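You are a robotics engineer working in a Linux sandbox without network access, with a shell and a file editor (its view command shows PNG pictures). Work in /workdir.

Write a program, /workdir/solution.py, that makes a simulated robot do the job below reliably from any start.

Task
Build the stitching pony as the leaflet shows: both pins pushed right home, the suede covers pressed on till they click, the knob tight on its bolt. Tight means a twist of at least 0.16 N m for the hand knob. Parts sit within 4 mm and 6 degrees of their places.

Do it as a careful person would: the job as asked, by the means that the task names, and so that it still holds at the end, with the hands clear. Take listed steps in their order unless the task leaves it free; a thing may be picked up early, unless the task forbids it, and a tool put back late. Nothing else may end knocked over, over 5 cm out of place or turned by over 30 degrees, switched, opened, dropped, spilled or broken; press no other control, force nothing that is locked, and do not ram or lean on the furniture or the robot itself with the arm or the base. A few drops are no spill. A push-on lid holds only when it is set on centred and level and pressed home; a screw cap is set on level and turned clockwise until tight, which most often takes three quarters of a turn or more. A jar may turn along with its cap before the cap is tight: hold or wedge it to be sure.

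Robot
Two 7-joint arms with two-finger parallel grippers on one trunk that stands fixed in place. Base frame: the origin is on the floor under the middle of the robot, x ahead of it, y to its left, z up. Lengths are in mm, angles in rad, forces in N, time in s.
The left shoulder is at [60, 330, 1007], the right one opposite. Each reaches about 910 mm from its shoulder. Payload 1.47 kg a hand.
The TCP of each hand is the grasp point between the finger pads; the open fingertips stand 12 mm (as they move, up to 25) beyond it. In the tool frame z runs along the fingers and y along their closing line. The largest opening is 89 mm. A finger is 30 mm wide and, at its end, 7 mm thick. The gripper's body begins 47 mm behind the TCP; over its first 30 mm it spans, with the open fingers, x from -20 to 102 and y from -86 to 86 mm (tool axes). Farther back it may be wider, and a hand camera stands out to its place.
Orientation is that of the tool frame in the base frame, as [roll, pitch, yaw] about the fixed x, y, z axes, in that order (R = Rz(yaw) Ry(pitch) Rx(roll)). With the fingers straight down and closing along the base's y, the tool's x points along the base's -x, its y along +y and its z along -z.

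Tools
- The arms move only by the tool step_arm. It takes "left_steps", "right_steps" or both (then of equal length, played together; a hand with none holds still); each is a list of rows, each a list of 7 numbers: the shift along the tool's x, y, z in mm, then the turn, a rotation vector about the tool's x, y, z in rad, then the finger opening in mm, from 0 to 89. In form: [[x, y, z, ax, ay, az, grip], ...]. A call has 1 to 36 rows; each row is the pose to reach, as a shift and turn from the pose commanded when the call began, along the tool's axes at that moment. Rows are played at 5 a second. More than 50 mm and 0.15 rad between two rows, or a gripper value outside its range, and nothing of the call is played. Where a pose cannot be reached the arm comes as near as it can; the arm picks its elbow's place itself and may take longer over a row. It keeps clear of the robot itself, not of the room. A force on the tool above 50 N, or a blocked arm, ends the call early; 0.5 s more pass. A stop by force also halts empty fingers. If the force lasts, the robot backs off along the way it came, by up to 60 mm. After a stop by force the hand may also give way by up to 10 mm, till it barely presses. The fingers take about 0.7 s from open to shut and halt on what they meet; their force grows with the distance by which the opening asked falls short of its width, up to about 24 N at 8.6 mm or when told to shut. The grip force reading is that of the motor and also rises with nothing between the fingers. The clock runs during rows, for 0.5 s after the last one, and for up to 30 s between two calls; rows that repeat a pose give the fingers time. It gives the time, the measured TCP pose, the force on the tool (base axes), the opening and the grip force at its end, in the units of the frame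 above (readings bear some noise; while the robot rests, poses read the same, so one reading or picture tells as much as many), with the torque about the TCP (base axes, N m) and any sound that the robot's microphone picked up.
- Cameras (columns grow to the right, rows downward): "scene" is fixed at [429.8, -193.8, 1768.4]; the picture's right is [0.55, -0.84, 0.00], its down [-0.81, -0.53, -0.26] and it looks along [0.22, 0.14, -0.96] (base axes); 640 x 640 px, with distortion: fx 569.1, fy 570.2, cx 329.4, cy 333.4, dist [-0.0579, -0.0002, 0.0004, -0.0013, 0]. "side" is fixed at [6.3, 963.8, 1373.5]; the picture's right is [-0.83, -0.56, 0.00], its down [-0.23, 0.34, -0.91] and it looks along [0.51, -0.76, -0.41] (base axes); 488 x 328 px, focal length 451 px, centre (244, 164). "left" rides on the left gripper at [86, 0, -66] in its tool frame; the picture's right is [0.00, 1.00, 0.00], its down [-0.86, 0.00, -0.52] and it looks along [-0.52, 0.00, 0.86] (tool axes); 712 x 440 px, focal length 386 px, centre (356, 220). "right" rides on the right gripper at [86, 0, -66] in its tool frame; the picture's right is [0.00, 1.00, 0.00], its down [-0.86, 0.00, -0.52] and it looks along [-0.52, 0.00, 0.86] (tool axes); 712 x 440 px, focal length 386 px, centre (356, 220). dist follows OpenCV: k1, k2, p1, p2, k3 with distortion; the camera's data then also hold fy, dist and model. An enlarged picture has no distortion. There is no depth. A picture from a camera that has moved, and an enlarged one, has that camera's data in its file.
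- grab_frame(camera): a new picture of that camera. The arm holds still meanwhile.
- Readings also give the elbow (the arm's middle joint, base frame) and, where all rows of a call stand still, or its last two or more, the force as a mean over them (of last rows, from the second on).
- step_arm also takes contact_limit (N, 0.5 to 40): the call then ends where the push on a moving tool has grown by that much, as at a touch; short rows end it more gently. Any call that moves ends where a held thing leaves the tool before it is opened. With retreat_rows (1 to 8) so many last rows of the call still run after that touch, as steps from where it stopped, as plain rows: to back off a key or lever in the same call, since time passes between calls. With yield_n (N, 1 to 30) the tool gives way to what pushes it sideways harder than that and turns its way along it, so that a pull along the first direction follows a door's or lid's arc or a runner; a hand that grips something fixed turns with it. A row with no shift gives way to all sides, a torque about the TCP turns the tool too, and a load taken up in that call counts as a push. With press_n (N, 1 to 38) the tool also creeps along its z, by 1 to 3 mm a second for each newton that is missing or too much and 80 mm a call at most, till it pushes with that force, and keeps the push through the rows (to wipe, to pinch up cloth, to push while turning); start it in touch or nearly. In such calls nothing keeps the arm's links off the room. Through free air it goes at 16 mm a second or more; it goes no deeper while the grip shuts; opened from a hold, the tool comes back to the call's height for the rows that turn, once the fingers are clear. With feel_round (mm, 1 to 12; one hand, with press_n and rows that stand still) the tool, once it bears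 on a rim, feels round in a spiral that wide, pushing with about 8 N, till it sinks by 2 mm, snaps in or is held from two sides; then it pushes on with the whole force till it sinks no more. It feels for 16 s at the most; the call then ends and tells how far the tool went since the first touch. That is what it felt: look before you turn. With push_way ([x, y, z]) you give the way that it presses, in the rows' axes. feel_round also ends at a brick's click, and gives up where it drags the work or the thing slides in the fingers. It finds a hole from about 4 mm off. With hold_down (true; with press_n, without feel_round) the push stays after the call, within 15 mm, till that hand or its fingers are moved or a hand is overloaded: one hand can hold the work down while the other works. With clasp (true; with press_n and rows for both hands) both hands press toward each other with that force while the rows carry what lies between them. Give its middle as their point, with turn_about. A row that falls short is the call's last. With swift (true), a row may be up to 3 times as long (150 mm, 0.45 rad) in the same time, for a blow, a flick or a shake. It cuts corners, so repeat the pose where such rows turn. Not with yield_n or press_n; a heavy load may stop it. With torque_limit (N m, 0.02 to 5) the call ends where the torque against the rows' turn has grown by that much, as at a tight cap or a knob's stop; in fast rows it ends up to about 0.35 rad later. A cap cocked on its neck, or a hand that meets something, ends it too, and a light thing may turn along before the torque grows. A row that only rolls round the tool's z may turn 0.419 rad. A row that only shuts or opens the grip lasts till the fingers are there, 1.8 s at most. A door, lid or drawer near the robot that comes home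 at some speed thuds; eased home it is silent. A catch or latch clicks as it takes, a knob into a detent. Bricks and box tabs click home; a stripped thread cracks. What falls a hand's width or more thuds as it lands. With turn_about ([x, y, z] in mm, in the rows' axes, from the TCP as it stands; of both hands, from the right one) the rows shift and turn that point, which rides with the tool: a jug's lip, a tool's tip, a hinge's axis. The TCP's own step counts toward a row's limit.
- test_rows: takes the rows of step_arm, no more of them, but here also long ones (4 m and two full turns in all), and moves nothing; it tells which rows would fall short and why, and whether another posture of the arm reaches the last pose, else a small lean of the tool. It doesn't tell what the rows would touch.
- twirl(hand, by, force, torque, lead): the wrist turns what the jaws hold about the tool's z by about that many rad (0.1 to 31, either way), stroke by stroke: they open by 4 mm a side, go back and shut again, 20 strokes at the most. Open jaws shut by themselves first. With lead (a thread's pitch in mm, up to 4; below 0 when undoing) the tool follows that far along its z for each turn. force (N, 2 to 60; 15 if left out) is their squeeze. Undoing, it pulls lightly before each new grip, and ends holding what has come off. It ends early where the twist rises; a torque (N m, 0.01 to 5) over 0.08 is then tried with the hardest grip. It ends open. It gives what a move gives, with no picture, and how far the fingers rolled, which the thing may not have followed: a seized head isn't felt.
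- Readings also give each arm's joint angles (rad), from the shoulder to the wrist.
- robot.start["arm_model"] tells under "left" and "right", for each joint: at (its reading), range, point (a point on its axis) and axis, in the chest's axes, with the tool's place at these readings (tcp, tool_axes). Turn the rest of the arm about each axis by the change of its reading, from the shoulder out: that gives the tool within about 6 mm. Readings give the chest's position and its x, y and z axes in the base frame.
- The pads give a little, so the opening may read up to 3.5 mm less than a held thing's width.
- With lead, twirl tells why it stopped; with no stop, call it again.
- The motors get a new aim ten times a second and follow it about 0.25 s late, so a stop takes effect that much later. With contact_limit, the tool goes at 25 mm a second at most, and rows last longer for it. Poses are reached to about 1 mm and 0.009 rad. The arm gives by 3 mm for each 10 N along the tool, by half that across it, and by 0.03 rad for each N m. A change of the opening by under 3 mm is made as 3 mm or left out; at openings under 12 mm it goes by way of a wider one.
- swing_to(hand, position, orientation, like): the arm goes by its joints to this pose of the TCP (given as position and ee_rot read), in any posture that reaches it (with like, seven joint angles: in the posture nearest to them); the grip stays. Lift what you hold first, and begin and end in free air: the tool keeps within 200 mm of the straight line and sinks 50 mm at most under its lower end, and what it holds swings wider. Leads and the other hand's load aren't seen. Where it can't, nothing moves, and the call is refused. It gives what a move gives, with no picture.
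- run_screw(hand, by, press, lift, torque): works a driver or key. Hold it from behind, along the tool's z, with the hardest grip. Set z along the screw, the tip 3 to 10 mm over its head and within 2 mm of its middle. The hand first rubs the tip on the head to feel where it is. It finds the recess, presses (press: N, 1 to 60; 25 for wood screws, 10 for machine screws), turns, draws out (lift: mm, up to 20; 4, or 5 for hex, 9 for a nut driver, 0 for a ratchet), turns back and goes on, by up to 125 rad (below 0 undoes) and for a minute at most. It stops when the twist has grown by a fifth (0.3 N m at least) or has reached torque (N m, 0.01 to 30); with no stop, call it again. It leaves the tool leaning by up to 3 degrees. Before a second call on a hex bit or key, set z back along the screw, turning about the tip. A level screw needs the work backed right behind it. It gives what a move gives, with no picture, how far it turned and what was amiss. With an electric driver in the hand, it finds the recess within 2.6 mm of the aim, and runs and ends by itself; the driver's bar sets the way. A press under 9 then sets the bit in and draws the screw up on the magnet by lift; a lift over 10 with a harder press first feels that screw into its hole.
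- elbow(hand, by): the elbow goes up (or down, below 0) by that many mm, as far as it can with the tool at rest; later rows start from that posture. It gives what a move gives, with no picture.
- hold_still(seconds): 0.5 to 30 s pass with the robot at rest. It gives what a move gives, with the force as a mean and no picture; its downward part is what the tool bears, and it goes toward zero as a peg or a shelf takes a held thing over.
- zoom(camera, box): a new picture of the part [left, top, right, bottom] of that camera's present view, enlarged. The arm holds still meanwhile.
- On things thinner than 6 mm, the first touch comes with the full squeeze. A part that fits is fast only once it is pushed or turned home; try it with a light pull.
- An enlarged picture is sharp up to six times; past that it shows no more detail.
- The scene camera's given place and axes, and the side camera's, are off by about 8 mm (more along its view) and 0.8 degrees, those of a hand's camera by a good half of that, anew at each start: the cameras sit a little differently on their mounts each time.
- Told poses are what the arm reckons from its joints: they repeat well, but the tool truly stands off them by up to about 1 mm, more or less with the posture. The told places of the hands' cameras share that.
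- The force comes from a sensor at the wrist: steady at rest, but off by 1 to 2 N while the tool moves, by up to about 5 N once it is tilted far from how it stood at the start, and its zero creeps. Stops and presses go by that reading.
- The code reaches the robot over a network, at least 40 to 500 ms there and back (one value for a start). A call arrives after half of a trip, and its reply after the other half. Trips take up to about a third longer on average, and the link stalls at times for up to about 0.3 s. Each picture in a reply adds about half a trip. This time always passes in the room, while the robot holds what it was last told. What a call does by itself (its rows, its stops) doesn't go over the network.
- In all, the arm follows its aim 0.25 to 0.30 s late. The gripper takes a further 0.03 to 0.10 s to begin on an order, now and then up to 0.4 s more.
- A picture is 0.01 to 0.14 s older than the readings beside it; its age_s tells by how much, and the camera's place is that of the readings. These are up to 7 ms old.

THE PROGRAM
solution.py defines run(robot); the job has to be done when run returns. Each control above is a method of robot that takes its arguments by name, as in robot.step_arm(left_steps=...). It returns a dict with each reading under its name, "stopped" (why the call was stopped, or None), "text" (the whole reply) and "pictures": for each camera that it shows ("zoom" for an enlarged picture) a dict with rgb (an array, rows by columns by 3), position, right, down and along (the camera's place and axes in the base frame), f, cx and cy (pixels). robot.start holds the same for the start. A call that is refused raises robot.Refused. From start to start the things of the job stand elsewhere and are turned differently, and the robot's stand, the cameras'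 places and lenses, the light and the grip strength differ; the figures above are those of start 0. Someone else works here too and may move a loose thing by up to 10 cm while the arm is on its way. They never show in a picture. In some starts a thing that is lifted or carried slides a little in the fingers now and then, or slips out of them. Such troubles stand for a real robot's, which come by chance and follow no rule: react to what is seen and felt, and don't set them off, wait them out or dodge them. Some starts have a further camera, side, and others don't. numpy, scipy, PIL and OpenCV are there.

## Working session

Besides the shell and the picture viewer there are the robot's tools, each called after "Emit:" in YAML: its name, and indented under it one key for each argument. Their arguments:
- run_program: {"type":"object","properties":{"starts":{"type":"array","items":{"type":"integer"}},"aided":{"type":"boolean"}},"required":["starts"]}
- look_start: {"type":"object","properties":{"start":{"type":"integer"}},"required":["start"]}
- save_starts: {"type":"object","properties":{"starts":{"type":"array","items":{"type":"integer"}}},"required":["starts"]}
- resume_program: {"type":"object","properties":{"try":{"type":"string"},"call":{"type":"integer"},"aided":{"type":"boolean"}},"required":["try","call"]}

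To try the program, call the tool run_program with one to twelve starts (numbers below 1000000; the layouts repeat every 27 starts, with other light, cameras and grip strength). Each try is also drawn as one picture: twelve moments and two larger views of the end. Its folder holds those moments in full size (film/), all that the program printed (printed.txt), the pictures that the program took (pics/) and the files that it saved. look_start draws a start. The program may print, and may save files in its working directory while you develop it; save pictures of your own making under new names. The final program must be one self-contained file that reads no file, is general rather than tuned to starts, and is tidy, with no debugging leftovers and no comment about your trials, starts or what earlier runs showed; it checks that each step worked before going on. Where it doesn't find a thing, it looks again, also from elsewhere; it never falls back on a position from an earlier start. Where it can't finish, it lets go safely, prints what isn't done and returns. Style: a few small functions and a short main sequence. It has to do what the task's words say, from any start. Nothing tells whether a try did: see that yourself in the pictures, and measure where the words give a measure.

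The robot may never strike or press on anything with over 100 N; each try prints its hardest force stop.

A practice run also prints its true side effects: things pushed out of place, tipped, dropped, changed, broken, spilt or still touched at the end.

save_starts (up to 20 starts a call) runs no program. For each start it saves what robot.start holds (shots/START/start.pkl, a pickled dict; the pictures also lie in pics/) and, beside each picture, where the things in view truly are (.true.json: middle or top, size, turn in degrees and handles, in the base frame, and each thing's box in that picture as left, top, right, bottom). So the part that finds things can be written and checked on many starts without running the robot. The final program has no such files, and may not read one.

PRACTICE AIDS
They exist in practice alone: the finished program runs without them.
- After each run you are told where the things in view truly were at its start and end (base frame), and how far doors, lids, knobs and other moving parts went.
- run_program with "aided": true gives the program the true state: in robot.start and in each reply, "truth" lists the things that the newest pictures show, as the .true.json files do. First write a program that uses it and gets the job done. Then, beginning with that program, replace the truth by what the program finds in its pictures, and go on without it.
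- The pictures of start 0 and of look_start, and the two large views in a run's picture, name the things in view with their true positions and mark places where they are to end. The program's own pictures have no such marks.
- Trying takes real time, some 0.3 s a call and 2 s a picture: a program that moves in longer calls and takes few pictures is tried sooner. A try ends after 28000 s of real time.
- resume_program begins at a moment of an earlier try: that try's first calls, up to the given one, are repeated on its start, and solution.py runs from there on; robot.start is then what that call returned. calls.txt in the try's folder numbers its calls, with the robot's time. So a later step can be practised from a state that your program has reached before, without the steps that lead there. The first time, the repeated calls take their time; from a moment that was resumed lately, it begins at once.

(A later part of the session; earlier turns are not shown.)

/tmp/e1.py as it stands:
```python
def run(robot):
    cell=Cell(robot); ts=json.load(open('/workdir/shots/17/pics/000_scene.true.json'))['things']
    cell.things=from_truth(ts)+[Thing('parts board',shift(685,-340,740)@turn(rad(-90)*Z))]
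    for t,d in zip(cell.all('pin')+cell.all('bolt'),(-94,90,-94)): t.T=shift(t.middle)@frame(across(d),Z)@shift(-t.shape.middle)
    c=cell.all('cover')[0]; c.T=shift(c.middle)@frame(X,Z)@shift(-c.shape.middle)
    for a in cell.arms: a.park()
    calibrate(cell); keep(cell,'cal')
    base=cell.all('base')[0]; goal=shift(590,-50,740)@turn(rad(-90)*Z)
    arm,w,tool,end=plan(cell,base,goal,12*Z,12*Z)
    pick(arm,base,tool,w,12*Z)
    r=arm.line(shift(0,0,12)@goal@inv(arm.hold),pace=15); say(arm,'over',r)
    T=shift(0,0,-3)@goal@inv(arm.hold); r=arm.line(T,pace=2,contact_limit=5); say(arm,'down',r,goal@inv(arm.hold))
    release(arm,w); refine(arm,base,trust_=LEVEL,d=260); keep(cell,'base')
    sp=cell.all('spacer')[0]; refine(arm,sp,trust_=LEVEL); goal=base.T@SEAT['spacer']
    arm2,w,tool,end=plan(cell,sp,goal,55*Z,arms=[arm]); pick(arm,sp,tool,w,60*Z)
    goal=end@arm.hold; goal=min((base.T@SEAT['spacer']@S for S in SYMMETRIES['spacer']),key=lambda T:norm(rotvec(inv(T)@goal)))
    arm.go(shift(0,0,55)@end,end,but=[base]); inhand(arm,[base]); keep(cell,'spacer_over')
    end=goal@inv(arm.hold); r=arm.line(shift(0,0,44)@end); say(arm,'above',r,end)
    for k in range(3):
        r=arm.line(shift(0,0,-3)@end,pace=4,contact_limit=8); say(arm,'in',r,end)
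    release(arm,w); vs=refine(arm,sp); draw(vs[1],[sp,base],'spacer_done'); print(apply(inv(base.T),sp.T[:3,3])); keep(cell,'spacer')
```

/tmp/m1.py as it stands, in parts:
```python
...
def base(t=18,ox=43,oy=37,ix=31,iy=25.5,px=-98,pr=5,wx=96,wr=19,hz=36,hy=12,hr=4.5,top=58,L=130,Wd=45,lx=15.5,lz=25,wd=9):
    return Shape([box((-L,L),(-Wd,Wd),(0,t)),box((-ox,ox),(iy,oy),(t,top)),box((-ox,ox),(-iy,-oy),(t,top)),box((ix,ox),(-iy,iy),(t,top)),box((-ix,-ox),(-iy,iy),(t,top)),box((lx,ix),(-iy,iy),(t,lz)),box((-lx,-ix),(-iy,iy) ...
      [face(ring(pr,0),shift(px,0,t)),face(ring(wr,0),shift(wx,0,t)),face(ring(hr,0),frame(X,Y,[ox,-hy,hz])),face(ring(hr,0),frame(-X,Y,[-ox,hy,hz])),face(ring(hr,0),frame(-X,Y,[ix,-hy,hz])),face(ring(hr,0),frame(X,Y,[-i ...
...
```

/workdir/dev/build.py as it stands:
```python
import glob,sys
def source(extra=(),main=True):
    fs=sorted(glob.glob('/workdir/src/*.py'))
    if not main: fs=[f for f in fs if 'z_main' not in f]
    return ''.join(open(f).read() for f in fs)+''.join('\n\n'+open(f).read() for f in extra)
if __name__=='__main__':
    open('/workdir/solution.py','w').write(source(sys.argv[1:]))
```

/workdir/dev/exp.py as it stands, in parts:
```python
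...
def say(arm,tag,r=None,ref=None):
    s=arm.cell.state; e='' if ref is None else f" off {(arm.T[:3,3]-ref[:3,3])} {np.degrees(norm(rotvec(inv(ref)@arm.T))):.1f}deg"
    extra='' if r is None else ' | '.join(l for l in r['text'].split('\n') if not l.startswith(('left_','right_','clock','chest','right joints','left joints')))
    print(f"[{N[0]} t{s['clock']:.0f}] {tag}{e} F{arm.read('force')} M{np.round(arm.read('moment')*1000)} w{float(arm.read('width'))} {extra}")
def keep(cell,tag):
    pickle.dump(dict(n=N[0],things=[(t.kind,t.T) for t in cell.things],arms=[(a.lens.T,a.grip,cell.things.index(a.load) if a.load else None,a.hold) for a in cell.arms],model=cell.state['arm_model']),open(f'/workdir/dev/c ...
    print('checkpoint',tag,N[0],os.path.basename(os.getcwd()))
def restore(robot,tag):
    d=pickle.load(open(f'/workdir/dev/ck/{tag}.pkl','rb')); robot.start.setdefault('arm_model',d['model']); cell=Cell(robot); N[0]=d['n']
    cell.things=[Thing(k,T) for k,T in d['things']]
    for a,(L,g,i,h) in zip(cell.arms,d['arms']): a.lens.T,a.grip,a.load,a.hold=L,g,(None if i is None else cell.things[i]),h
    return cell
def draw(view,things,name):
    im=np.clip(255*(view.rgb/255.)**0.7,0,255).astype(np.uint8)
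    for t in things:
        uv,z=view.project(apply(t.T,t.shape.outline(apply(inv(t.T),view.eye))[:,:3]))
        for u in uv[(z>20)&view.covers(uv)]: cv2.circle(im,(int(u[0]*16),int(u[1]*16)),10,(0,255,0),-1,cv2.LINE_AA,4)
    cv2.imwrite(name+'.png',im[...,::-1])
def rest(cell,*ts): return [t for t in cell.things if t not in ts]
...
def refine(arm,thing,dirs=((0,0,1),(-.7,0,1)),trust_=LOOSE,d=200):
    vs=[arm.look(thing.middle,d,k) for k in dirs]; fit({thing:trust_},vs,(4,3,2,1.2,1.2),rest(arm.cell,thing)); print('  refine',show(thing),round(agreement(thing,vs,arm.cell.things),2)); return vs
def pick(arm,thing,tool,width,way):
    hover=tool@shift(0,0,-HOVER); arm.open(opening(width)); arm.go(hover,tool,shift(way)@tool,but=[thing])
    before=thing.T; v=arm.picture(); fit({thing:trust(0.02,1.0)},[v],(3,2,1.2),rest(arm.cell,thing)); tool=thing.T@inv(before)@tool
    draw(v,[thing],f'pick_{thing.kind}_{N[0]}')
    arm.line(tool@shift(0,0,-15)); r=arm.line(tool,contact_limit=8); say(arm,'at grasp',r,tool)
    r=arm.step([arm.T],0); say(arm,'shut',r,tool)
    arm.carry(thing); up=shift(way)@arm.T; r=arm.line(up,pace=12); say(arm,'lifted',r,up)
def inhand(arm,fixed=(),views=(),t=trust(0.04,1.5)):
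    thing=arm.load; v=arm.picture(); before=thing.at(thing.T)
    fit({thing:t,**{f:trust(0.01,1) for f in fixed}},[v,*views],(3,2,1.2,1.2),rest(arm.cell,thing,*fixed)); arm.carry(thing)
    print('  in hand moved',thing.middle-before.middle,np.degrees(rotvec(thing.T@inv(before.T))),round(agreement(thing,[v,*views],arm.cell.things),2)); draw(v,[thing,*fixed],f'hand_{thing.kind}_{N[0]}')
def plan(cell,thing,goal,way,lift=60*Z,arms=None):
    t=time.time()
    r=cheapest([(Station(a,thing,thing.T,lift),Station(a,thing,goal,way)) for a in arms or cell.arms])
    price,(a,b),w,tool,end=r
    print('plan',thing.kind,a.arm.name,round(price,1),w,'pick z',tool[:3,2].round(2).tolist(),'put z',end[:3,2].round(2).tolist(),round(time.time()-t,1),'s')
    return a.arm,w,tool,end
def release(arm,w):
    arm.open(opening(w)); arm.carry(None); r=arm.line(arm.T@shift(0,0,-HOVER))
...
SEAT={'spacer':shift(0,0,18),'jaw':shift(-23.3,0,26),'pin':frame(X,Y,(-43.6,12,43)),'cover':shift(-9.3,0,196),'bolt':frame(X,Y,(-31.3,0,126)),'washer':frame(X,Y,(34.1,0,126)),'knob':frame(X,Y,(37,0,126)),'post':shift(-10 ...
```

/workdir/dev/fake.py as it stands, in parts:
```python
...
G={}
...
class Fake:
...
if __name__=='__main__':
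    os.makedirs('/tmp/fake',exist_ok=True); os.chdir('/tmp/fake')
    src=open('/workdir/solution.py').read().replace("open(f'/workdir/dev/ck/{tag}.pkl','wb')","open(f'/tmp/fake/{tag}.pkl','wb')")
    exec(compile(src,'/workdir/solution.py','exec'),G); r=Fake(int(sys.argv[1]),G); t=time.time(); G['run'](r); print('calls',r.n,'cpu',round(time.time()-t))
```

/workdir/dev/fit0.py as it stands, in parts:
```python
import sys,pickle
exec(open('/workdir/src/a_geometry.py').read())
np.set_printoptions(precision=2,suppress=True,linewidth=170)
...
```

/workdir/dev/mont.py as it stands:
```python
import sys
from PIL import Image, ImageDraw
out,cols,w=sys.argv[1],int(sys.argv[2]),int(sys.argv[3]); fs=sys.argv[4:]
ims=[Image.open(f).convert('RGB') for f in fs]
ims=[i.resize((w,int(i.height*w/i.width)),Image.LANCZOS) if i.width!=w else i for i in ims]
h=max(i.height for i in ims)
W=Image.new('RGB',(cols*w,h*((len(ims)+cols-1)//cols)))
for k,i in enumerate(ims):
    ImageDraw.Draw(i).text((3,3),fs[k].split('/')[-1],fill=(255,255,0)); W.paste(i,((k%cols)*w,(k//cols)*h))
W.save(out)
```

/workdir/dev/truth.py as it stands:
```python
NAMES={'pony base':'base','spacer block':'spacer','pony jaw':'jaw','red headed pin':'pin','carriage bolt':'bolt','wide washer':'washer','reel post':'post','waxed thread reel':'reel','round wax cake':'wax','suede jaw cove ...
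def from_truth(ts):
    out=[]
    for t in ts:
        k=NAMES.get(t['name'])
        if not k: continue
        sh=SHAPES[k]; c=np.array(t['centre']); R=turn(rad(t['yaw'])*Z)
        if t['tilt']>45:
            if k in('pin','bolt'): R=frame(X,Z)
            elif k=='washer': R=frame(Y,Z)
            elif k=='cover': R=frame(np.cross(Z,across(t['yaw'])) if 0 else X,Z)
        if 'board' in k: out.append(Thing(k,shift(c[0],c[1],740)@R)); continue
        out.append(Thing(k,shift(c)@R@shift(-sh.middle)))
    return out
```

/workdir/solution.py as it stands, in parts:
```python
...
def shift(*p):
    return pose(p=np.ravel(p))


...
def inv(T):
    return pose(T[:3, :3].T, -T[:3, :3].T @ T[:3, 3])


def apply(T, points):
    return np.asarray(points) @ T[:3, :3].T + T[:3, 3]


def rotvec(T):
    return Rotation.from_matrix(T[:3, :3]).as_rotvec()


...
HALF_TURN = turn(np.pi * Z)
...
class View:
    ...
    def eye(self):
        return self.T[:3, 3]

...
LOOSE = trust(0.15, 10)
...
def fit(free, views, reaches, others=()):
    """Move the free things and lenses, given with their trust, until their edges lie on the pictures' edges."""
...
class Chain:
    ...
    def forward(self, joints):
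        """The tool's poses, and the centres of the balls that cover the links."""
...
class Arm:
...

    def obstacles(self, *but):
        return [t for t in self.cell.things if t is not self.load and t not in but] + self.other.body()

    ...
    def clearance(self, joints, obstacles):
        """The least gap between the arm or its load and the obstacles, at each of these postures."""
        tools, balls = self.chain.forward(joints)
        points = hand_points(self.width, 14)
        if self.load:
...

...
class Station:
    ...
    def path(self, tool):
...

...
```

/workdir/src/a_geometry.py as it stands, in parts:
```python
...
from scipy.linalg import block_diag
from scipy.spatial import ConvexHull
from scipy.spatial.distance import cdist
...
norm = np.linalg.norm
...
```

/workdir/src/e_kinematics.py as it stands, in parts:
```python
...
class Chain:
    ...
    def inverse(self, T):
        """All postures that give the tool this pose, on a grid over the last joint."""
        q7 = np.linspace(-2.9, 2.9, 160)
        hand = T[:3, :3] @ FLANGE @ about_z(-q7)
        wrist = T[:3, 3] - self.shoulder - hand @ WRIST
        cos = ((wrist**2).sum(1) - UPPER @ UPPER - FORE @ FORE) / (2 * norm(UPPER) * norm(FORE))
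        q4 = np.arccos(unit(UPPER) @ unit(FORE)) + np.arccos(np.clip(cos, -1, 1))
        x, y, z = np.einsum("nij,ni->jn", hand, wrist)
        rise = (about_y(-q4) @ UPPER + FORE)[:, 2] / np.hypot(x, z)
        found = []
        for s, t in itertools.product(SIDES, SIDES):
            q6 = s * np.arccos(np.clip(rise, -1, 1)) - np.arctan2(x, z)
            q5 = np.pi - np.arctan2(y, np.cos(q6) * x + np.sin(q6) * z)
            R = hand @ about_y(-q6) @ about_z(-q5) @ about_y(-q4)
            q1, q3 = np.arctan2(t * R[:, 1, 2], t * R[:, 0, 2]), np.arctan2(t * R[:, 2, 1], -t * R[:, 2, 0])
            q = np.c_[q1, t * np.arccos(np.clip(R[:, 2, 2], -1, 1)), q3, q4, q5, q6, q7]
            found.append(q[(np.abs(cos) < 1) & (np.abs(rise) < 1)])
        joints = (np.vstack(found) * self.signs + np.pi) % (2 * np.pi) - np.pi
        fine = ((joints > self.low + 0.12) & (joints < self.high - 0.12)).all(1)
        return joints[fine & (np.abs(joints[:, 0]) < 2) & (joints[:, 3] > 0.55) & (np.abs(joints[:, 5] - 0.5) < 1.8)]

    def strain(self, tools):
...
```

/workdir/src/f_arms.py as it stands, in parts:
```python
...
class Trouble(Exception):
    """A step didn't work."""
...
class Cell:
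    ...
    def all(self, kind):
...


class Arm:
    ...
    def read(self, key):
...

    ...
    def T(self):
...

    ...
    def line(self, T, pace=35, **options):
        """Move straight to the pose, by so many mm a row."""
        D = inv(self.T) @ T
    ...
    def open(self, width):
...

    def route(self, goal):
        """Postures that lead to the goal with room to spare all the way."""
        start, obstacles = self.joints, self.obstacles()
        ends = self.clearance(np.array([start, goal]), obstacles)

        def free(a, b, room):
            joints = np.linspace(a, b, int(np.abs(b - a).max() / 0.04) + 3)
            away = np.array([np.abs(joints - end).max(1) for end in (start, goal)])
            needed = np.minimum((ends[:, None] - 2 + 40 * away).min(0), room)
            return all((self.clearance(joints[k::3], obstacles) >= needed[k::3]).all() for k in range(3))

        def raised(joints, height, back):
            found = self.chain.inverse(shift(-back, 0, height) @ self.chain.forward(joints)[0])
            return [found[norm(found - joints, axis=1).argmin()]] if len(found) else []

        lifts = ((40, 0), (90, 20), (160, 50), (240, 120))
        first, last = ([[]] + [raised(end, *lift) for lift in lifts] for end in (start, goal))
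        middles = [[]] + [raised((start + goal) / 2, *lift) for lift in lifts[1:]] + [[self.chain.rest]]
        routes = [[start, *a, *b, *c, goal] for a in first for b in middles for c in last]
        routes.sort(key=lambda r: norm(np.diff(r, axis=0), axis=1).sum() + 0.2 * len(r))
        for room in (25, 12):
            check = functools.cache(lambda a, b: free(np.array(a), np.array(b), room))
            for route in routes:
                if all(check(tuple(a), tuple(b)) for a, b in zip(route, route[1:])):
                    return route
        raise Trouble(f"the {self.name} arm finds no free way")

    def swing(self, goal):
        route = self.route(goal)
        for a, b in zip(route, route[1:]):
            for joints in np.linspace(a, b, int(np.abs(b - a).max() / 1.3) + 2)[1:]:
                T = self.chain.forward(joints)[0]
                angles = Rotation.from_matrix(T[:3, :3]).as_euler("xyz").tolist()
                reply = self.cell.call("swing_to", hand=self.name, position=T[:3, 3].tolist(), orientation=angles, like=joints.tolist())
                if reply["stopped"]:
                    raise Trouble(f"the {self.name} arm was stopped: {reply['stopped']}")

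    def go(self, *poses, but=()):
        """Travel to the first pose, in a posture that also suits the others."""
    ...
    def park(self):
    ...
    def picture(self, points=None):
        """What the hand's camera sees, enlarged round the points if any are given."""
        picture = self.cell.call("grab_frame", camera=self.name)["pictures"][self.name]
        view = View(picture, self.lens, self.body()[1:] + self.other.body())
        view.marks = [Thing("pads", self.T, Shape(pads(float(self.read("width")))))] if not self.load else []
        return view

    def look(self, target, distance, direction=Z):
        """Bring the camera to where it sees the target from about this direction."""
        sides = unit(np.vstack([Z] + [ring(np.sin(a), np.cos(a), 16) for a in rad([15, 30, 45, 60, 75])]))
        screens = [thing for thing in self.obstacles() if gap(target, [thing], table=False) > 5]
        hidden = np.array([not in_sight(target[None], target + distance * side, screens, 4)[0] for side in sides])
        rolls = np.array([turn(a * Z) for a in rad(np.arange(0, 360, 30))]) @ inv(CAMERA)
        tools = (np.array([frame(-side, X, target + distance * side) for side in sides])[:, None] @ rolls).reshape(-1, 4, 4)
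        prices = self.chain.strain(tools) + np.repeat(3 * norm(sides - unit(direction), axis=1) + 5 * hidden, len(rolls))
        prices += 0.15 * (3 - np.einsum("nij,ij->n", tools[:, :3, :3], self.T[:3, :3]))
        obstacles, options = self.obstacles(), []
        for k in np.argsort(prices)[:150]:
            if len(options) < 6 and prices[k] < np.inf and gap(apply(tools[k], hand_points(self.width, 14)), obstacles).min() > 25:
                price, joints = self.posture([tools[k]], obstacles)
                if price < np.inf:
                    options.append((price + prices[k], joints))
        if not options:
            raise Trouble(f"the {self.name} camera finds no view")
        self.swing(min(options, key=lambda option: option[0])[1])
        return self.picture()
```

Emit:
run_program:
  starts: [17]

```text
start 17: the program ran to its end; ended at 101 s after 70 calls; force stops 0; side effects: none; picture: runs/008_start17/film.png
truly, at the start (base frame, mm): pony base middle [715.0, -50.0, 769.0], turned -90.0 degrees; spacer block middle [812.0, -106.0, 768.0], turned -56.0 degrees; pony jaw middle [750.0, 296.0, 844.0], turned -94.0 degrees; red headed pin middle [640.0, 290.0, 765.0], turned 174.0 degrees; pony jaw middle [695.0, 243.0, 844.0], turned 125.0 degrees; red headed pin middle [590.0, -383.0, 765.0], turned 178.0 degrees; carriage bolt middle [567.0, 256.0, 765.0], turned 54.0 degrees; wide washer middle [670.0, -265.0, 763.0], turned -180.0 degrees; reel post middle [670.0, -420.0, 784.0], turned 90.0 degrees; waxed thread reel middle [745.0, -428.0, 772.0], turned -49.0 degrees; round wax cake middle [762.0, -361.0, 762.0], turned 178.0 degrees; suede jaw cover middle [852.0, 129.0, 747.0], turned -179.0 degrees; suede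 jaw cover middle [654.0, 155.0, 761.0], turned -94.0 degrees; hand knob middle [667.0, -365.0, 762.0], turned 173.0 degrees; jaw board middle [661.0, 240.0, 758.0], turned -94.0 degrees
truly, at the end (base frame, mm): pony base middle [591.0, -49.0, 769.0], turned -90.0 degrees; spacer block middle [591.0, -49.0, 786.0], turned -90.0 degrees; pony jaw middle [750.0, 296.0, 844.0], turned -94.0 degrees; red headed pin middle [640.0, 290.0, 765.0], turned 174.0 degrees; pony jaw middle [695.0, 243.0, 844.0], turned 125.0 degrees; red headed pin middle [590.0, -383.0, 765.0], turned 178.0 degrees; carriage bolt middle [567.0, 256.0, 765.0], turned 54.0 degrees; wide washer middle [670.0, -265.0, 763.0], turned -180.0 degrees; reel post middle [670.0, -420.0, 784.0], turned 90.0 degrees; waxed thread reel middle [745.0, -428.0, 772.0], turned -49.0 degrees; round wax cake middle [762.0, -361.0, 762.0], turned 178.0 degrees; suede jaw cover middle [852.0, 129.0, 747.0], turned -179.0 degrees; suede jaw cover middle [654.0, 155.0, 761.0], turned -94.0 degrees; hand knob middle [667.0, -365.0, 762.0], turned 173.0 degrees; pony parts board middle [685.0, -340.0, 754.0], turned -90.0 degrees; jaw board middle [661.0, 240.0, 758.0], turned -94.0 degrees
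left base [715. -50. 769.] rot [  0.   0. -90.] [ 0.8  4.9 -1.8] [ 0.4 -1.6 -1.5] 0.0
right base [715. -50. 769.] rot [ -0.   0. -90.] [-0.4  7.   1.5] [-0.1 -0.1 -0.2] 0.0
checkpoint cal 25 008_start17
plan base right 0.9 75.5 pick z [-0.0, 0.71, -0.71] put z [-0.0, 0.71, -0.71] 1.1 s
[31 t47] at grasp off [-0.2 -0.3 -0.3] 0.3deg F[ 0.  -0.4  0.3] M[ 20. -20. -20.] w88.9 
[32 t49] shut off [-0.2 -0.3 -0.1] 0.3deg F[-1.  -1.5  1.6] M[-70. 230. -80.] w75.9 
[33 t50] lifted off [0.2 0.1 0. ] 0.2deg F[-0.3 -0.1 -3. ] M[-50. -40. -50.] w75.9 
[34 t52] over F[ 0.1  0.1 -3.2] M[-40.   0. -10.] w75.9 
[35 t55] down off [-0.   0.9  0.2] 0.2deg F[ 0.1 -0.1 -2.6] M[ 20.  10. -20.] w75.9 stopped in row 8 (right hand): the force on the tool changed by as much as was asked; the commanded pose now lies on the row's line, as far along as the tool got
  refine base [590.  -49.1 769.2] rot [ -0.1   0.  -89.9] 0.0
checkpoint base 43 008_start17
  refine spacer [ 812. -106.  768.] rot [  0.   0. -56.] 0.0
plan spacer right 2.3 30 pick z [0.41, 0.28, -0.87] put z [0.5, 0.0, -0.87] 1.5 s
[54 t81] at grasp off [ 0.6 -0.4  0. ] 0.2deg F[ 0.2 -0.2  0. ] M[40. 40. 10.] w42.7 
[55 t82] shut off [ 0.4 -0.2 -0.1] 0.2deg F[ 0.3 -0.1  0.4] M[30. 60.  0.] w30.1 
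[56 t84] lifted off [-0.2  0.2  0.2] 0.1deg F[ 0.   0.  -0.4] M[  0.  30. -10.] w30.1 
  in hand moved [0. 0. 0.] [0. 0. 0.] 0.0
checkpoint spacer_over 59 008_start17
[60 t89] above off [ 0.   0.6 43.8] 0.4deg F[ 0.2 -0.2 -0.4] M[30. 50. 10.] w30.1 
[61 t92] in off [-0.2 -0.6 -0. ] 0.2deg F[-1.1  0.   3.9] M[ 10. 140. -10.] w30.1 
[62 t93] in off [ 0.2  0.1 -0.1] 0.4deg F[-3.2 -1.2  8.3] M[ 40. 100.  10.] w30.1 
[63 t94] in off [ 1.4  0.5 -0.1] 0.4deg F[1.  0.7 0.6] M[ 80. -50.  20.] w30.1 stopped in row 1 (right hand): the force on the tool changed by as much as was asked; the commanded pose now lies on the row's line, as far along as the tool got
  refine spacer [590.3 -49.1 786. ] rot [ -0.5  -0.1 -90.2] 0.0
[ 0.2  0.2 17.8]
checkpoint spacer 70 008_start17
```

```bash
cd /workdir; sed -i 's/self.body()\[1:\] + self.other.body()/self.body()[2:] + self.other.body()/' src/f_arms.py
python3 - <<'EOF'
s=open('/tmp/e1.py').read()
s+='''
    for k,(jaw,S) in enumerate(zip(cell.all('jaw')[::-1],(HALF_TURN,np.eye(4)))):
        arm.park(); arm=cell.left
        refine(arm,jaw,dirs=((-.5,0,1),(-.7,-.7,1),(-.7,.7,1)),d=280); goal=base.T@S@SEAT['jaw']
        arm,w,tool,end=plan(cell,jaw,goal,55*Z); pick(arm,jaw,tool,w,60*Z)
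        arm.go(shift(0,0,55)@end,end,but=[base,sp]); v=arm.other.look(apply(goal,(0,0,50)),220,(-1,-.3,.6)); inhand(arm,[base],[v]); draw(v,[jaw,base],f'jaw{k}_other')
        end=goal@inv(arm.hold); r=arm.line(shift(0,0,52)@end); say(arm,'above',r,end)
        r=arm.line(shift(0,0,-3)@end,pace=4,contact_limit=8); say(arm,'in',r,end)
        release(arm,w); v=arm.other.picture(); fit({jaw:LOOSE},[v,arm.picture()],(3,2,1.2,1.2),rest(cell,jaw)); print(apply(inv(base.T),jaw.T[:3,3]),np.degrees(rotvec(inv(goal)@jaw.T))); arm.other.park(); keep(cell,f'jaw{k}')
'''
s=s.replace("for k in range(3):","for k in range(1):")
open('/tmp/e1.py','w').write(s)
EOF
python3 dev/build.py dev/exp.py /tmp/e1.py; python3 dev/fake.py 17 2>&1 | cut -c1-170 | tail -4
```

```text
    route = self.route(goal)
  File "/workdir/solution.py", line 679, in route
    raise Trouble(f"the {self.name} arm finds no free way")
Trouble: the left arm finds no free way
```

Emit:
run_program:
  starts: [17]

```text
start 17: the program crashed; ended at 133 s after 90 calls; force stops 0; side effects: sp jaw1 is still touched; picture: runs/009_start17/film.png
truly, at the start (base frame, mm): pony base middle [715.0, -50.0, 769.0], turned -90.0 degrees; spacer block middle [812.0, -106.0, 768.0], turned -56.0 degrees; pony jaw middle [750.0, 296.0, 844.0], turned -94.0 degrees; red headed pin middle [640.0, 290.0, 765.0], turned 174.0 degrees; pony jaw middle [695.0, 243.0, 844.0], turned 125.0 degrees; red headed pin middle [590.0, -383.0, 765.0], turned 178.0 degrees; carriage bolt middle [567.0, 256.0, 765.0], turned 54.0 degrees; wide washer middle [670.0, -265.0, 763.0], turned -180.0 degrees; reel post middle [670.0, -420.0, 784.0], turned 90.0 degrees; waxed thread reel middle [745.0, -428.0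, 772.0], turned -49.0 degrees; round wax cake middle [762.0, -361.0, 762.0], turned 178.0 degrees; suede jaw cover middle [852.0, 129.0, 747.0], turned -179.0 degrees; suede jaw cover middle [654.0, 155.0, 761.0], turned -94.0 degrees; hand knob middle [667.0, -365.0, 762.0], turned 173.0 degrees; jaw board middle [661.0, 240.0, 758.0], turned -94.0 degrees
truly, at the end (base frame, mm): pony base middle [592.0, -51.0, 769.0], turned -90.0 degrees; spacer block middle [592.0, -51.0, 786.0], turned -90.0 degrees; pony jaw middle [750.0, 296.0, 844.0], turned -94.0 degrees; red headed pin middle [640.0, 290.0, 765.0], turned 174.0 degrees; pony jaw middle [592.0, -67.0, 916.0], turned 91.0 degrees; red headed pin middle [590.0, -383.0, 765.0], turned 178.0 degrees; carriage bolt middle [567.0, 256.0, 765.0], turned 32.0 degrees; wide washer middle [670.0, -265.0, 763.0], turned -180.0 degrees; reel post middle [670.0, -420.0, 784.0], turned 90.0 degrees; waxed thread reel middle [745.0, -428.0, 772.0], turned -49.0 degrees; round wax cake middle [762.0, -361.0, 762.0], turned 178.0 degrees; suede jaw cover middle [852.0, 129.0, 747.0], turned -179.0 degrees; suede jaw cover middle [654.0, 155.0, 761.0], turned -94.0 degrees; hand knob middle [667.0, -365.0, 762.0], turned 173.0 degrees; jaw board middle [661.0, 240.0, 758.0], turned -94.0 degrees; flannel middle [846.0, 495.0, 761.0], its own corners [[867.0, 485.0, 741.0], [771.0, 518.0, 741.0], [902.0, 423.0, 769.0], [976.0, 439.0, 745.0]], 25% lying open
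[ 0.  -0.3 -2.9] M[-30. -10. -20.] w75.9 
[35 t56] down off [0.6 0.6 1. ] 0.2deg F[-0.1 -0.2 -1.8] M[-140.  -90.  -40.] w75.9 stopped in row 8 (right hand): the force on the tool changed by as much as was asked; the commanded pose now lies on the row's line, as far along as the tool got
  refine base [591.  -50.2 769.6] rot [  0.1  -0.1 -90. ] 0.9
checkpoint base 43 009_start17
  refine spacer [ 811.8 -106.3  768.2] rot [  0.    0.  -55.7] 0.93
plan spacer right 2.3 30 pick z [0.41, 0.28, -0.87] put z [0.5, 0.0, -0.87] 1.7 s
[55 t82] at grasp off [ 0.1  0.1 -1.1] 0.4deg F[-0.1 -0.2  0.1] M[ 30.  10. -10.] w42.7 
[56 t83] shut off [-0.1  0.2 -0.9] 0.4deg F[ 0.2 -0.1  0.7] M[-10.  20. -30.] w30.1 
[57 t84] lifted off [-0.1 -0.6  0.4] 0.1deg F[ 0.4 -0.4 -0.3] M[50. 60. 20.] w30.1 
  in hand moved [-1.   0.2 -0.3] [-0.  -0.8 -0.1] 0.91
checkpoint spacer_over 60 009_start17
[61 t89] above off [-0.6  1.2 43.4] 0.2deg F[ 0.2 -0.2 -0.4] M[40. 50. 10.] w30.1 
[62 t92] in off [-0.2 -0.2 -0.5] 0.2deg F[-0.7 -0.4  2.9] M[10. 50.  0.] w30.1 
  refine spacer [591.7 -50.3 786.5] rot [  0.4   0.1 -90.3] 0.94
[-0.3  0.7 18.3]
checkpoint spacer 69 009_start17
  refine jaw [694.6 243.  844.3] rot [ -0.5   0.2 124.8] 0.84
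plan jaw right 1.7 16 pick z [0.71, 0.49, -0.5] put z [0.87, 0.0, -0.5] 2.6 s
[86 t127] at grasp off [-0.  -0.5 -0.5] 0.2deg F[ 0.1 -0.3  0.4] M[ 0. 70. 20.] w29.0 
[87 t128] shut off [-0.2 -0.4 -0.5] 0.1deg F[ 0.  -0.1  0.2] M[20. 60. 30.] w16.4 
[88 t130] lifted off [ 0.   0.1 -0.5] 0.1deg F[ 0.  -0.4 -0.5] M[ 0. 80. 20.] w16.4 
Traceback (most recent call last):
  File "solution.py", line 916, in run
    arm.go(shift(0,0,55)@end,end,but=[base,sp]); v=arm.other.look(apply(goal,(0,0,50)),220,(-1,-.3,.6)); inhand(arm,[base],[v]); draw(v,[jaw,base],f'jaw{k}_other')
                                                   ~~~~~~~~~~~~~~^^^^^^^^^^^^^^^^^^^^^^^^^^^^^^^^^^^^^^
  File "solution.py", line 726, in look
    self.swing(min(options, key=lambda option: option[0])[1])
    ~~~~~~~~~~^^^^^^^^^^^^^^^^^^^^^^^^^^^^^^^^^^^^^^^^^^^^^^^
  File "solution.py", line 682, in swing
    route = self.route(goal)
  File "solution.py", line 679, in route
    raise Trouble(f"the {self.name} arm finds no free way")
<run_path>.Trouble: the left arm finds no free way
```

```bash
cd /workdir; cat > /tmp/dbg.py <<'EOF'
import sys; sys.path.insert(0,'/workdir/dev'); sys.argv=['','17']
from fake import *
os.chdir('/tmp/fake')
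src=open('/workdir/solution.py').read().replace("open(f'/workdir/dev/ck/{tag}.pkl','wb')","open(f'/tmp/fake/{tag}.pkl','wb')").replace("print(","(lambda *a:0)(")
exec(compile(src,'/workdir/solution.py','exec'),G); r=Fake(17,G)
try: G['run'](r)
except Exception as e:
    tb=sys.exc_info()[2]
    while tb.tb_next: tb=tb.tb_next
    L=tb.tb_frame.f_locals; a=L['self']; print(L['start'],L['goal'],L['ends'])
    q=np.linspace(L['start'],L['goal'],12); print(a.clearance(q,L['obstacles'])); print(a.chain.forward(q)[0][:,:3,3].round())
    for t in L['obstacles']:
        c=a.clearance(q,[t])
        if c.min()<25: print(t.kind,c)
EOF
python3 /tmp/dbg.py
```

```text
[-0.5  0.2  0.1  2.3  1.6  1.2 -2.5] [ 1.9  1.2 -0.9  1.7 -0.9  1.   2.3] [30. 30.]
[ 30.   30.   21.4 -12.4 -50.1 -66.  -81.8 -92.2 -77.8 -68.6 -54.3  30. ]
[[ 588.  355.  943.]
 [ 561.  283.  883.]
 [ 521.  231.  825.]
 [ 477.  203.  772.]
 [ 440.  196.  729.]
 [ 420.  202.  700.]
 [ 422.  210.  686.]
 [ 445.  205.  689.]
 [ 478.  173.  709.]
 [ 507.  107.  744.]
 [ 512.    8.  789.]
 [ 474. -114.  839.]]
base [ 30.   30.   30.  -12.4 -50.1 -66.  -81.8 -92.2 -77.8 -44.3   1.8  30. ]
spacer [ 30.   30.   30.  -12.4 -50.1 -66.  -81.8 -92.2 -77.8 -44.3   8.6  30. ]
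jaw [ 30.   30.   30.  -12.4 -50.1 -66.  -81.8 -92.2 -77.8 -44.3   8.6  30. ]
pin [ 30.   30.   30.  -12.4 -50.1 -66.  -81.8 -92.2 -77.8 -44.3   8.6  30. ]
jaw [ 30.   30.   30.  -12.4 -50.1 -66.  -81.8 -92.2 -77.8 -44.3   8.6  30. ]
pin [ 30.   30.   30.  -12.4 -50.1 -66.  -81.8 -92.2 -77.8 -44.3   8.6  30. ]
bolt [ 30.   30.   21.4 -12.4 -50.1 -66.  -81.8 -92.2 -77.8 -44.3   8.6  30. ]
washer [ 30.   30.   30.  -12.4 -50.1 -66.  -81.8 -92.2 -77.8 -44.3   8.6  30. ]
post [ 30.   30.   30.  -12.4 -50.1 -66.  -81.8 -92.2 -77.8 -44.3   8.6  30. ]
reel [ 30.   30.   30.  -12.4 -50.1 -66.  -81.8 -92.2 -77.8 -44.3   8.6  30. ]
wax [ 30.   30.   30.  -12.4 -50.1 -66.  -81.8 -92.2 -77.8 -44.3   8.6  30. ]
cover [ 30.   30.   30.  -12.4 -50.1 -66.  -81.8 -92.2 -77.8 -44.3   8.6  30. ]
cover [ 30.   30.   30.  -12.4 -50.1 -66.  -81.8 -92.2 -77.8 -44.3   8.6  30. ]
knob [ 30.   30.   30.  -12.4 -50.1 -66.  -81.8 -92.2 -77.8 -44.3   8.6  30. ]
parts board [ 30.   30.   30.  -12.4 -50.1 -66.  -81.8 -92.2 -77.8 -44.3   8.6  30. ]
arm [ 30.   30.   30.  -12.4 -50.1 -66.  -81.8 -92.2 -77.8 -68.6 -54.3  30. ]
palm [ 30.   30.   30.  -12.4 -50.1 -66.  -81.8 -92.2 -77.8 -44.3   8.6  30. ]
fingers [ 30.   30.   30.  -12.4 -50.1 -66.  -81.8 -92.2 -77.8 -44.3   8.6  30. ]
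```

```bash
cd /workdir; python3 - <<'EOF'
p='/workdir/src/f_arms.py'; s=open(p).read()
i=s.index('    def route(self, goal):'); j=s.index('    def swing(self, goal):')
s=s[:i]+'''    def route(self, goal):
        """Postures that lead to the goal with room to spare all the way."""
        start, obstacles = self.joints, self.obstacles()
        ends = self.clearance(np.array([start, goal]), obstacles)

        @functools.cache
        def free(a, b):
            joints = np.linspace(nodes[a], nodes[b], int(np.abs(nodes[b] - nodes[a]).max() / 0.04) + 4)
            away = np.array([np.abs(joints - end).max(1) for end in (start, goal)])
            needed = np.minimum((ends[:, None] - 2 + 30 * away).min(0), 22)
            return all((self.clearance(joints[k::4], obstacles) >= needed[k::4]).all() for k in (2, 0, 1, 3))

        nodes, blocked = [start, goal, self.chain.rest], []
        for end, lift in itertools.product((start, goal, (start + goal) / 2), ((0, 0, 50), (-20, 0, 120), (-90, 0, 220))):
            found = self.chain.inverse(shift(lift) @ self.chain.forward(end)[0])
            nodes += list(found[np.argsort(norm(found - end, axis=1))[:1]])
        for spread in (0.2, 0.3, 0.45, 0.6, 0.8, 0.8):
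            lengths = cdist(nodes, nodes) + 0.3
            for _ in range(60):
                for a, b in blocked:
                    lengths[a, b] = lengths[b, a] = np.inf
                route, before = [0], dijkstra(lengths, indices=1, return_predecessors=True)[1]
                while before[route[-1]] >= 0:
                    route.append(before[route[-1]])
                if route[-1] != 1:
                    break
                bad = next((edge for edge in zip(route, route[1:]) if not free(*edge)), None)
                if not bad:
                    return [nodes[k] for k in route]
                blocked.append(bad)
            random = self.cell.random
            more = start + random.random((40, 1)) * (goal - start) + random.normal(0, spread, (40, 7))
            more = more[self.chain.allows(more)]
            nodes += list(more[self.clearance(more, obstacles) >= 30][:12]) if len(more) else []
        raise Trouble(f"the {self.name} arm finds no free way")

'''+s[j:]
s=s.replace("options.append((price + prices[k], joints))","options.append((price + prices[k] + 0.3 * norm(joints - self.joints), joints))")
s=s.replace("if len(options) < 6 and","if len(options) < 14 and")
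open(p,'w').write(s)
p='/workdir/src/e_kinematics.py'; s=open(p).read()
s=s.replace("""        fine = ((joints > self.low + 0.12) & (joints < self.high - 0.12)).all(1)
        return joints[fine & (np.abs(joints[:, 0]) < 2) & (joints[:, 3] > 0.55) & (np.abs(joints[:, 5] - 0.5) < 1.8)]
""","""        return joints[self.allows(joints)]

    def allows(self, joints):
        within = ((joints > self.low + 0.12) & (joints < self.high - 0.12)).all(1)
        return within & (np.abs(joints[:, 0]) < 2) & (joints[:, 3] > 0.55) & (np.abs(joints[:, 5] - 0.5) < 1.8)
""")
open(p,'w').write(s)
p='/workdir/src/a_geometry.py'; s=open(p).read()
s=s.replace("from scipy.spatial import ConvexHull","from scipy.sparse.csgraph import dijkstra\nfrom scipy.spatial import ConvexHull")
open(p,'w').write(s)
EOF
cat > /tmp/e2.py <<'EOF'
def run(robot):
    cell=restore(robot,'spacer'); base=cell.all('base')[0]; sp=cell.all('spacer')[0]; cell.right.park()
    for k,(jaw,S) in enumerate(zip(cell.all('jaw')[::-1],(HALF_TURN,np.eye(4)))):
        arm=cell.left
        refine(arm,jaw,dirs=((-.7,-.5,1),(-.7,.7,1)),d=280); goal=base.T@S@SEAT['jaw']
        arm,w,tool,end=plan(cell,jaw,goal,55*Z,arms=[arm]); pick(arm,jaw,tool,w,60*Z)
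        arm.go(shift(0,0,55)@end,end,but=[base,sp]); v=arm.other.look(apply(goal,(0,0,50)),220,(-.5,-1,.6)); inhand(arm,[base],[v]); draw(v,[jaw,base],f'jaw{k}_other')
        end=goal@inv(arm.hold); r=arm.line(shift(0,0,52)@end); say(arm,'above',r,end)
        r=arm.line(shift(0,0,-3)@end,pace=4,contact_limit=8); say(arm,'in',r,end)
        release(arm,w); v=arm.other.picture(); fit({jaw:LOOSE},[v,arm.picture()],(3,2,1.2,1.2),rest(cell,jaw)); print(apply(inv(base.T),jaw.T[:3,3]),np.degrees(rotvec(inv(goal)@jaw.T))); arm.other.park(); keep(cell,f'jaw{k}')
EOF
python3 dev/build.py dev/exp.py /tmp/e2.py; python3 dev/fake.py 17 2>&1 | cut -c1-170 | tail -4; sed -n '66,72p' runs/009_start17/calls.txt | cut -c1-150; ls runs/009_start17
```

```text
[121 t68] in off [ 0.  0. -3.] 0.0deg F[0. 0. 0.] M[0. 0. 0.] w20.0 
[-23.3  -0.   23. ] [-0. -0. -0.]
checkpoint jaw1 128 fake
calls 59 cpu 5
66 96.7 s grab_frame
67 98.4 s swing_to
68 99.5 s swing_to
69 99.5 s grab_frame
70 101.8 s swing_to
71 103.8 s swing_to
72 106.7 s swing_to
calls.txt
film
film.png
hand_spacer_60.png
pick_base_29.png
pick_jaw_84.png
pick_spacer_53.png
pics
printed.txt
solution.py
spacer_done.png
```

Emit:
resume_program:
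  try: "009_start17"
  call: 69

```text
start 17: the program ran to its end; ended at 187 s after 60 calls; force stops 0; side effects: none; picture: runs/010_start17/film.png
truly, at the start (base frame, mm): pony base middle [715.0, -50.0, 769.0], turned -90.0 degrees; spacer block middle [812.0, -106.0, 768.0], turned -56.0 degrees; pony jaw middle [750.0, 296.0, 844.0], turned -94.0 degrees; red headed pin middle [640.0, 290.0, 765.0], turned 174.0 degrees; pony jaw middle [695.0, 243.0, 844.0], turned 125.0 degrees; red headed pin middle [590.0, -383.0, 765.0], turned 178.0 degrees; carriage bolt middle [567.0, 256.0, 765.0], turned 54.0 degrees; wide washer middle [670.0, -265.0, 763.0], turned -180.0 degrees; reel post middle [670.0, -420.0, 784.0], turned 90.0 degrees; waxed thread reel middle [745.0, -428.0, 772.0], turned -49.0 degrees; round wax cake middle [762.0, -361.0, 762.0], turned 178.0 degrees; suede jaw cover middle [852.0, 129.0, 747.0], turned -179.0 degrees; suede jaw cover middle [654.0, 155.0, 761.0], turned -94.0 degrees; hand knob middle [667.0, -365.0, 762.0], turned 173.0 degrees; jaw board middle [661.0, 240.0, 758.0], turned -94.0 degrees
truly, at the end (base frame, mm): pony base middle [591.0, -51.0, 769.0], turned -90.0 degrees; spacer block middle [591.0, -51.0, 786.0], turned -90.0 degrees; pony jaw middle [591.0, -35.0, 861.0], turned -90.0 degrees; red headed pin middle [639.0, 289.0, 765.0], turned 174.0 degrees; pony jaw middle [694.0, -107.0, 777.0], turned -73.0 degrees; red headed pin middle [590.0, -383.0, 765.0], turned 178.0 degrees; carriage bolt middle [567.0, 256.0, 765.0], turned -124.0 degrees; wide washer middle [670.0, -265.0, 763.0], turned -180.0 degrees; reel post middle [670.0, -420.0, 784.0], turned 90.0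 degrees; waxed thread reel middle [745.0, -428.0, 772.0], turned -49.0 degrees; round wax cake middle [762.0, -361.0, 762.0], turned 178.0 degrees; suede jaw cover middle [852.0, 129.0, 747.0], turned -179.0 degrees; suede jaw cover middle [654.0, 155.0, 761.0], turned -94.0 degrees; hand knob middle [667.0, -365.0, 762.0], turned 173.0 degrees; jaw board middle [661.0, 240.0, 758.0], turned -94.0 degrees; pony parts board middle [685.0, -340.0, 754.0], turned -90.0 degrees
  refine jaw [695.  243.5 845.2] rot [ -0.6  -0.1 124.9] 0.91
plan jaw left 1.8 16 pick z [0.79, 0.55, -0.25] put z [0.97, 0.0, -0.26] 2.1 s
[82 t123] at grasp off [ 0.7  0.7 -0.4] 0.3deg F[ 1.4 -0.3 -0.8] M[ 90. -30. 150.] w28.3 
[83 t124] shut off [ 0.5  0.6 -0.5] 0.3deg F[ 1.4 -0.5 -0.6] M[ 70. -50. 140.] w16.1 
[84 t126] lifted off [-0.6  0.2  0.5] 0.1deg F[ 1.5 -0.3 -2. ] M[ 90. -40. 150.] w16.1 
  in hand moved [-0.7  0.6 -0. ] [-0.2  0.8 -0.7] 0.4
[91 t135] above off [-1.5 -2.1 52.6] 0.3deg F[ 1.5 -0.4 -1.1] M[20. 70. 50.] w16.1 
[92 t137] in off [ 0.2 -0.8 34.4] 0.2deg F[ 2.   0.2 -0.1] M[90.  0. 80.] w16.1 stopped in row 8 (left hand): the force on the tool changed by as much as was asked; the commanded pose now lies on the row's line, as far along as the tool got
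[26.8 -2.7 58.4] [-0.1  1.1  0.1]
checkpoint jaw0 98 010_start17
  refine jaw [750.6 296.2 845. ] rot [  0.3  -0.1 -94.6] 0.79
plan jaw left 2.5 16 pick z [0.87, -0.07, -0.5] put z [0.87, -0.0, -0.5] 1.0 s
[108 t157] at grasp off [-0.6 -0.   0.1] 0.3deg F[ 0.9 -0.5  0.4] M[ 50. 130.  50.] w29.0 
[109 t158] shut off [-0.6  0.3 -0.1] 0.4deg F[1.1 0.1 0.3] M[140.  90.  90.] w16.8 
[110 t160] lifted off [ 0.1 -0.1  0.1] 0.3deg F[ 1.1 -0.5 -0.7] M[ 50. 150.  40.] w16.8 
  in hand moved [-0.1 -0.1 -0.3] [-0.2  0.1 -0.8] 0.88
[120 t174] above off [-0.2 -0.2 51.8] 0.4deg F[ 1.2 -0.6 -0.7] M[ 50. 150.  70.] w16.4 
[121 t178] in off [-0.1 -0.2  0. ] 0.6deg F[ 0.1 -0.6  4.7] M[50. 50. 70.] w16.4 
[-23.6  -0.2  26.5] [0.6 0.8 0.3]
checkpoint jaw1 129 010_start17
```

```bash
cd /workdir/runs/010_start17; ls *.png; python3 /workdir/dev/mont.py /tmp/a.png 2 712 hand_jaw_90.png jaw0_other.png hand_jaw_119.png jaw1_other.png
```

```text
film.png
hand_jaw_119.png
hand_jaw_90.png
jaw0_other.png
jaw1_other.png
pick_jaw_106.png
pick_jaw_80.png
```

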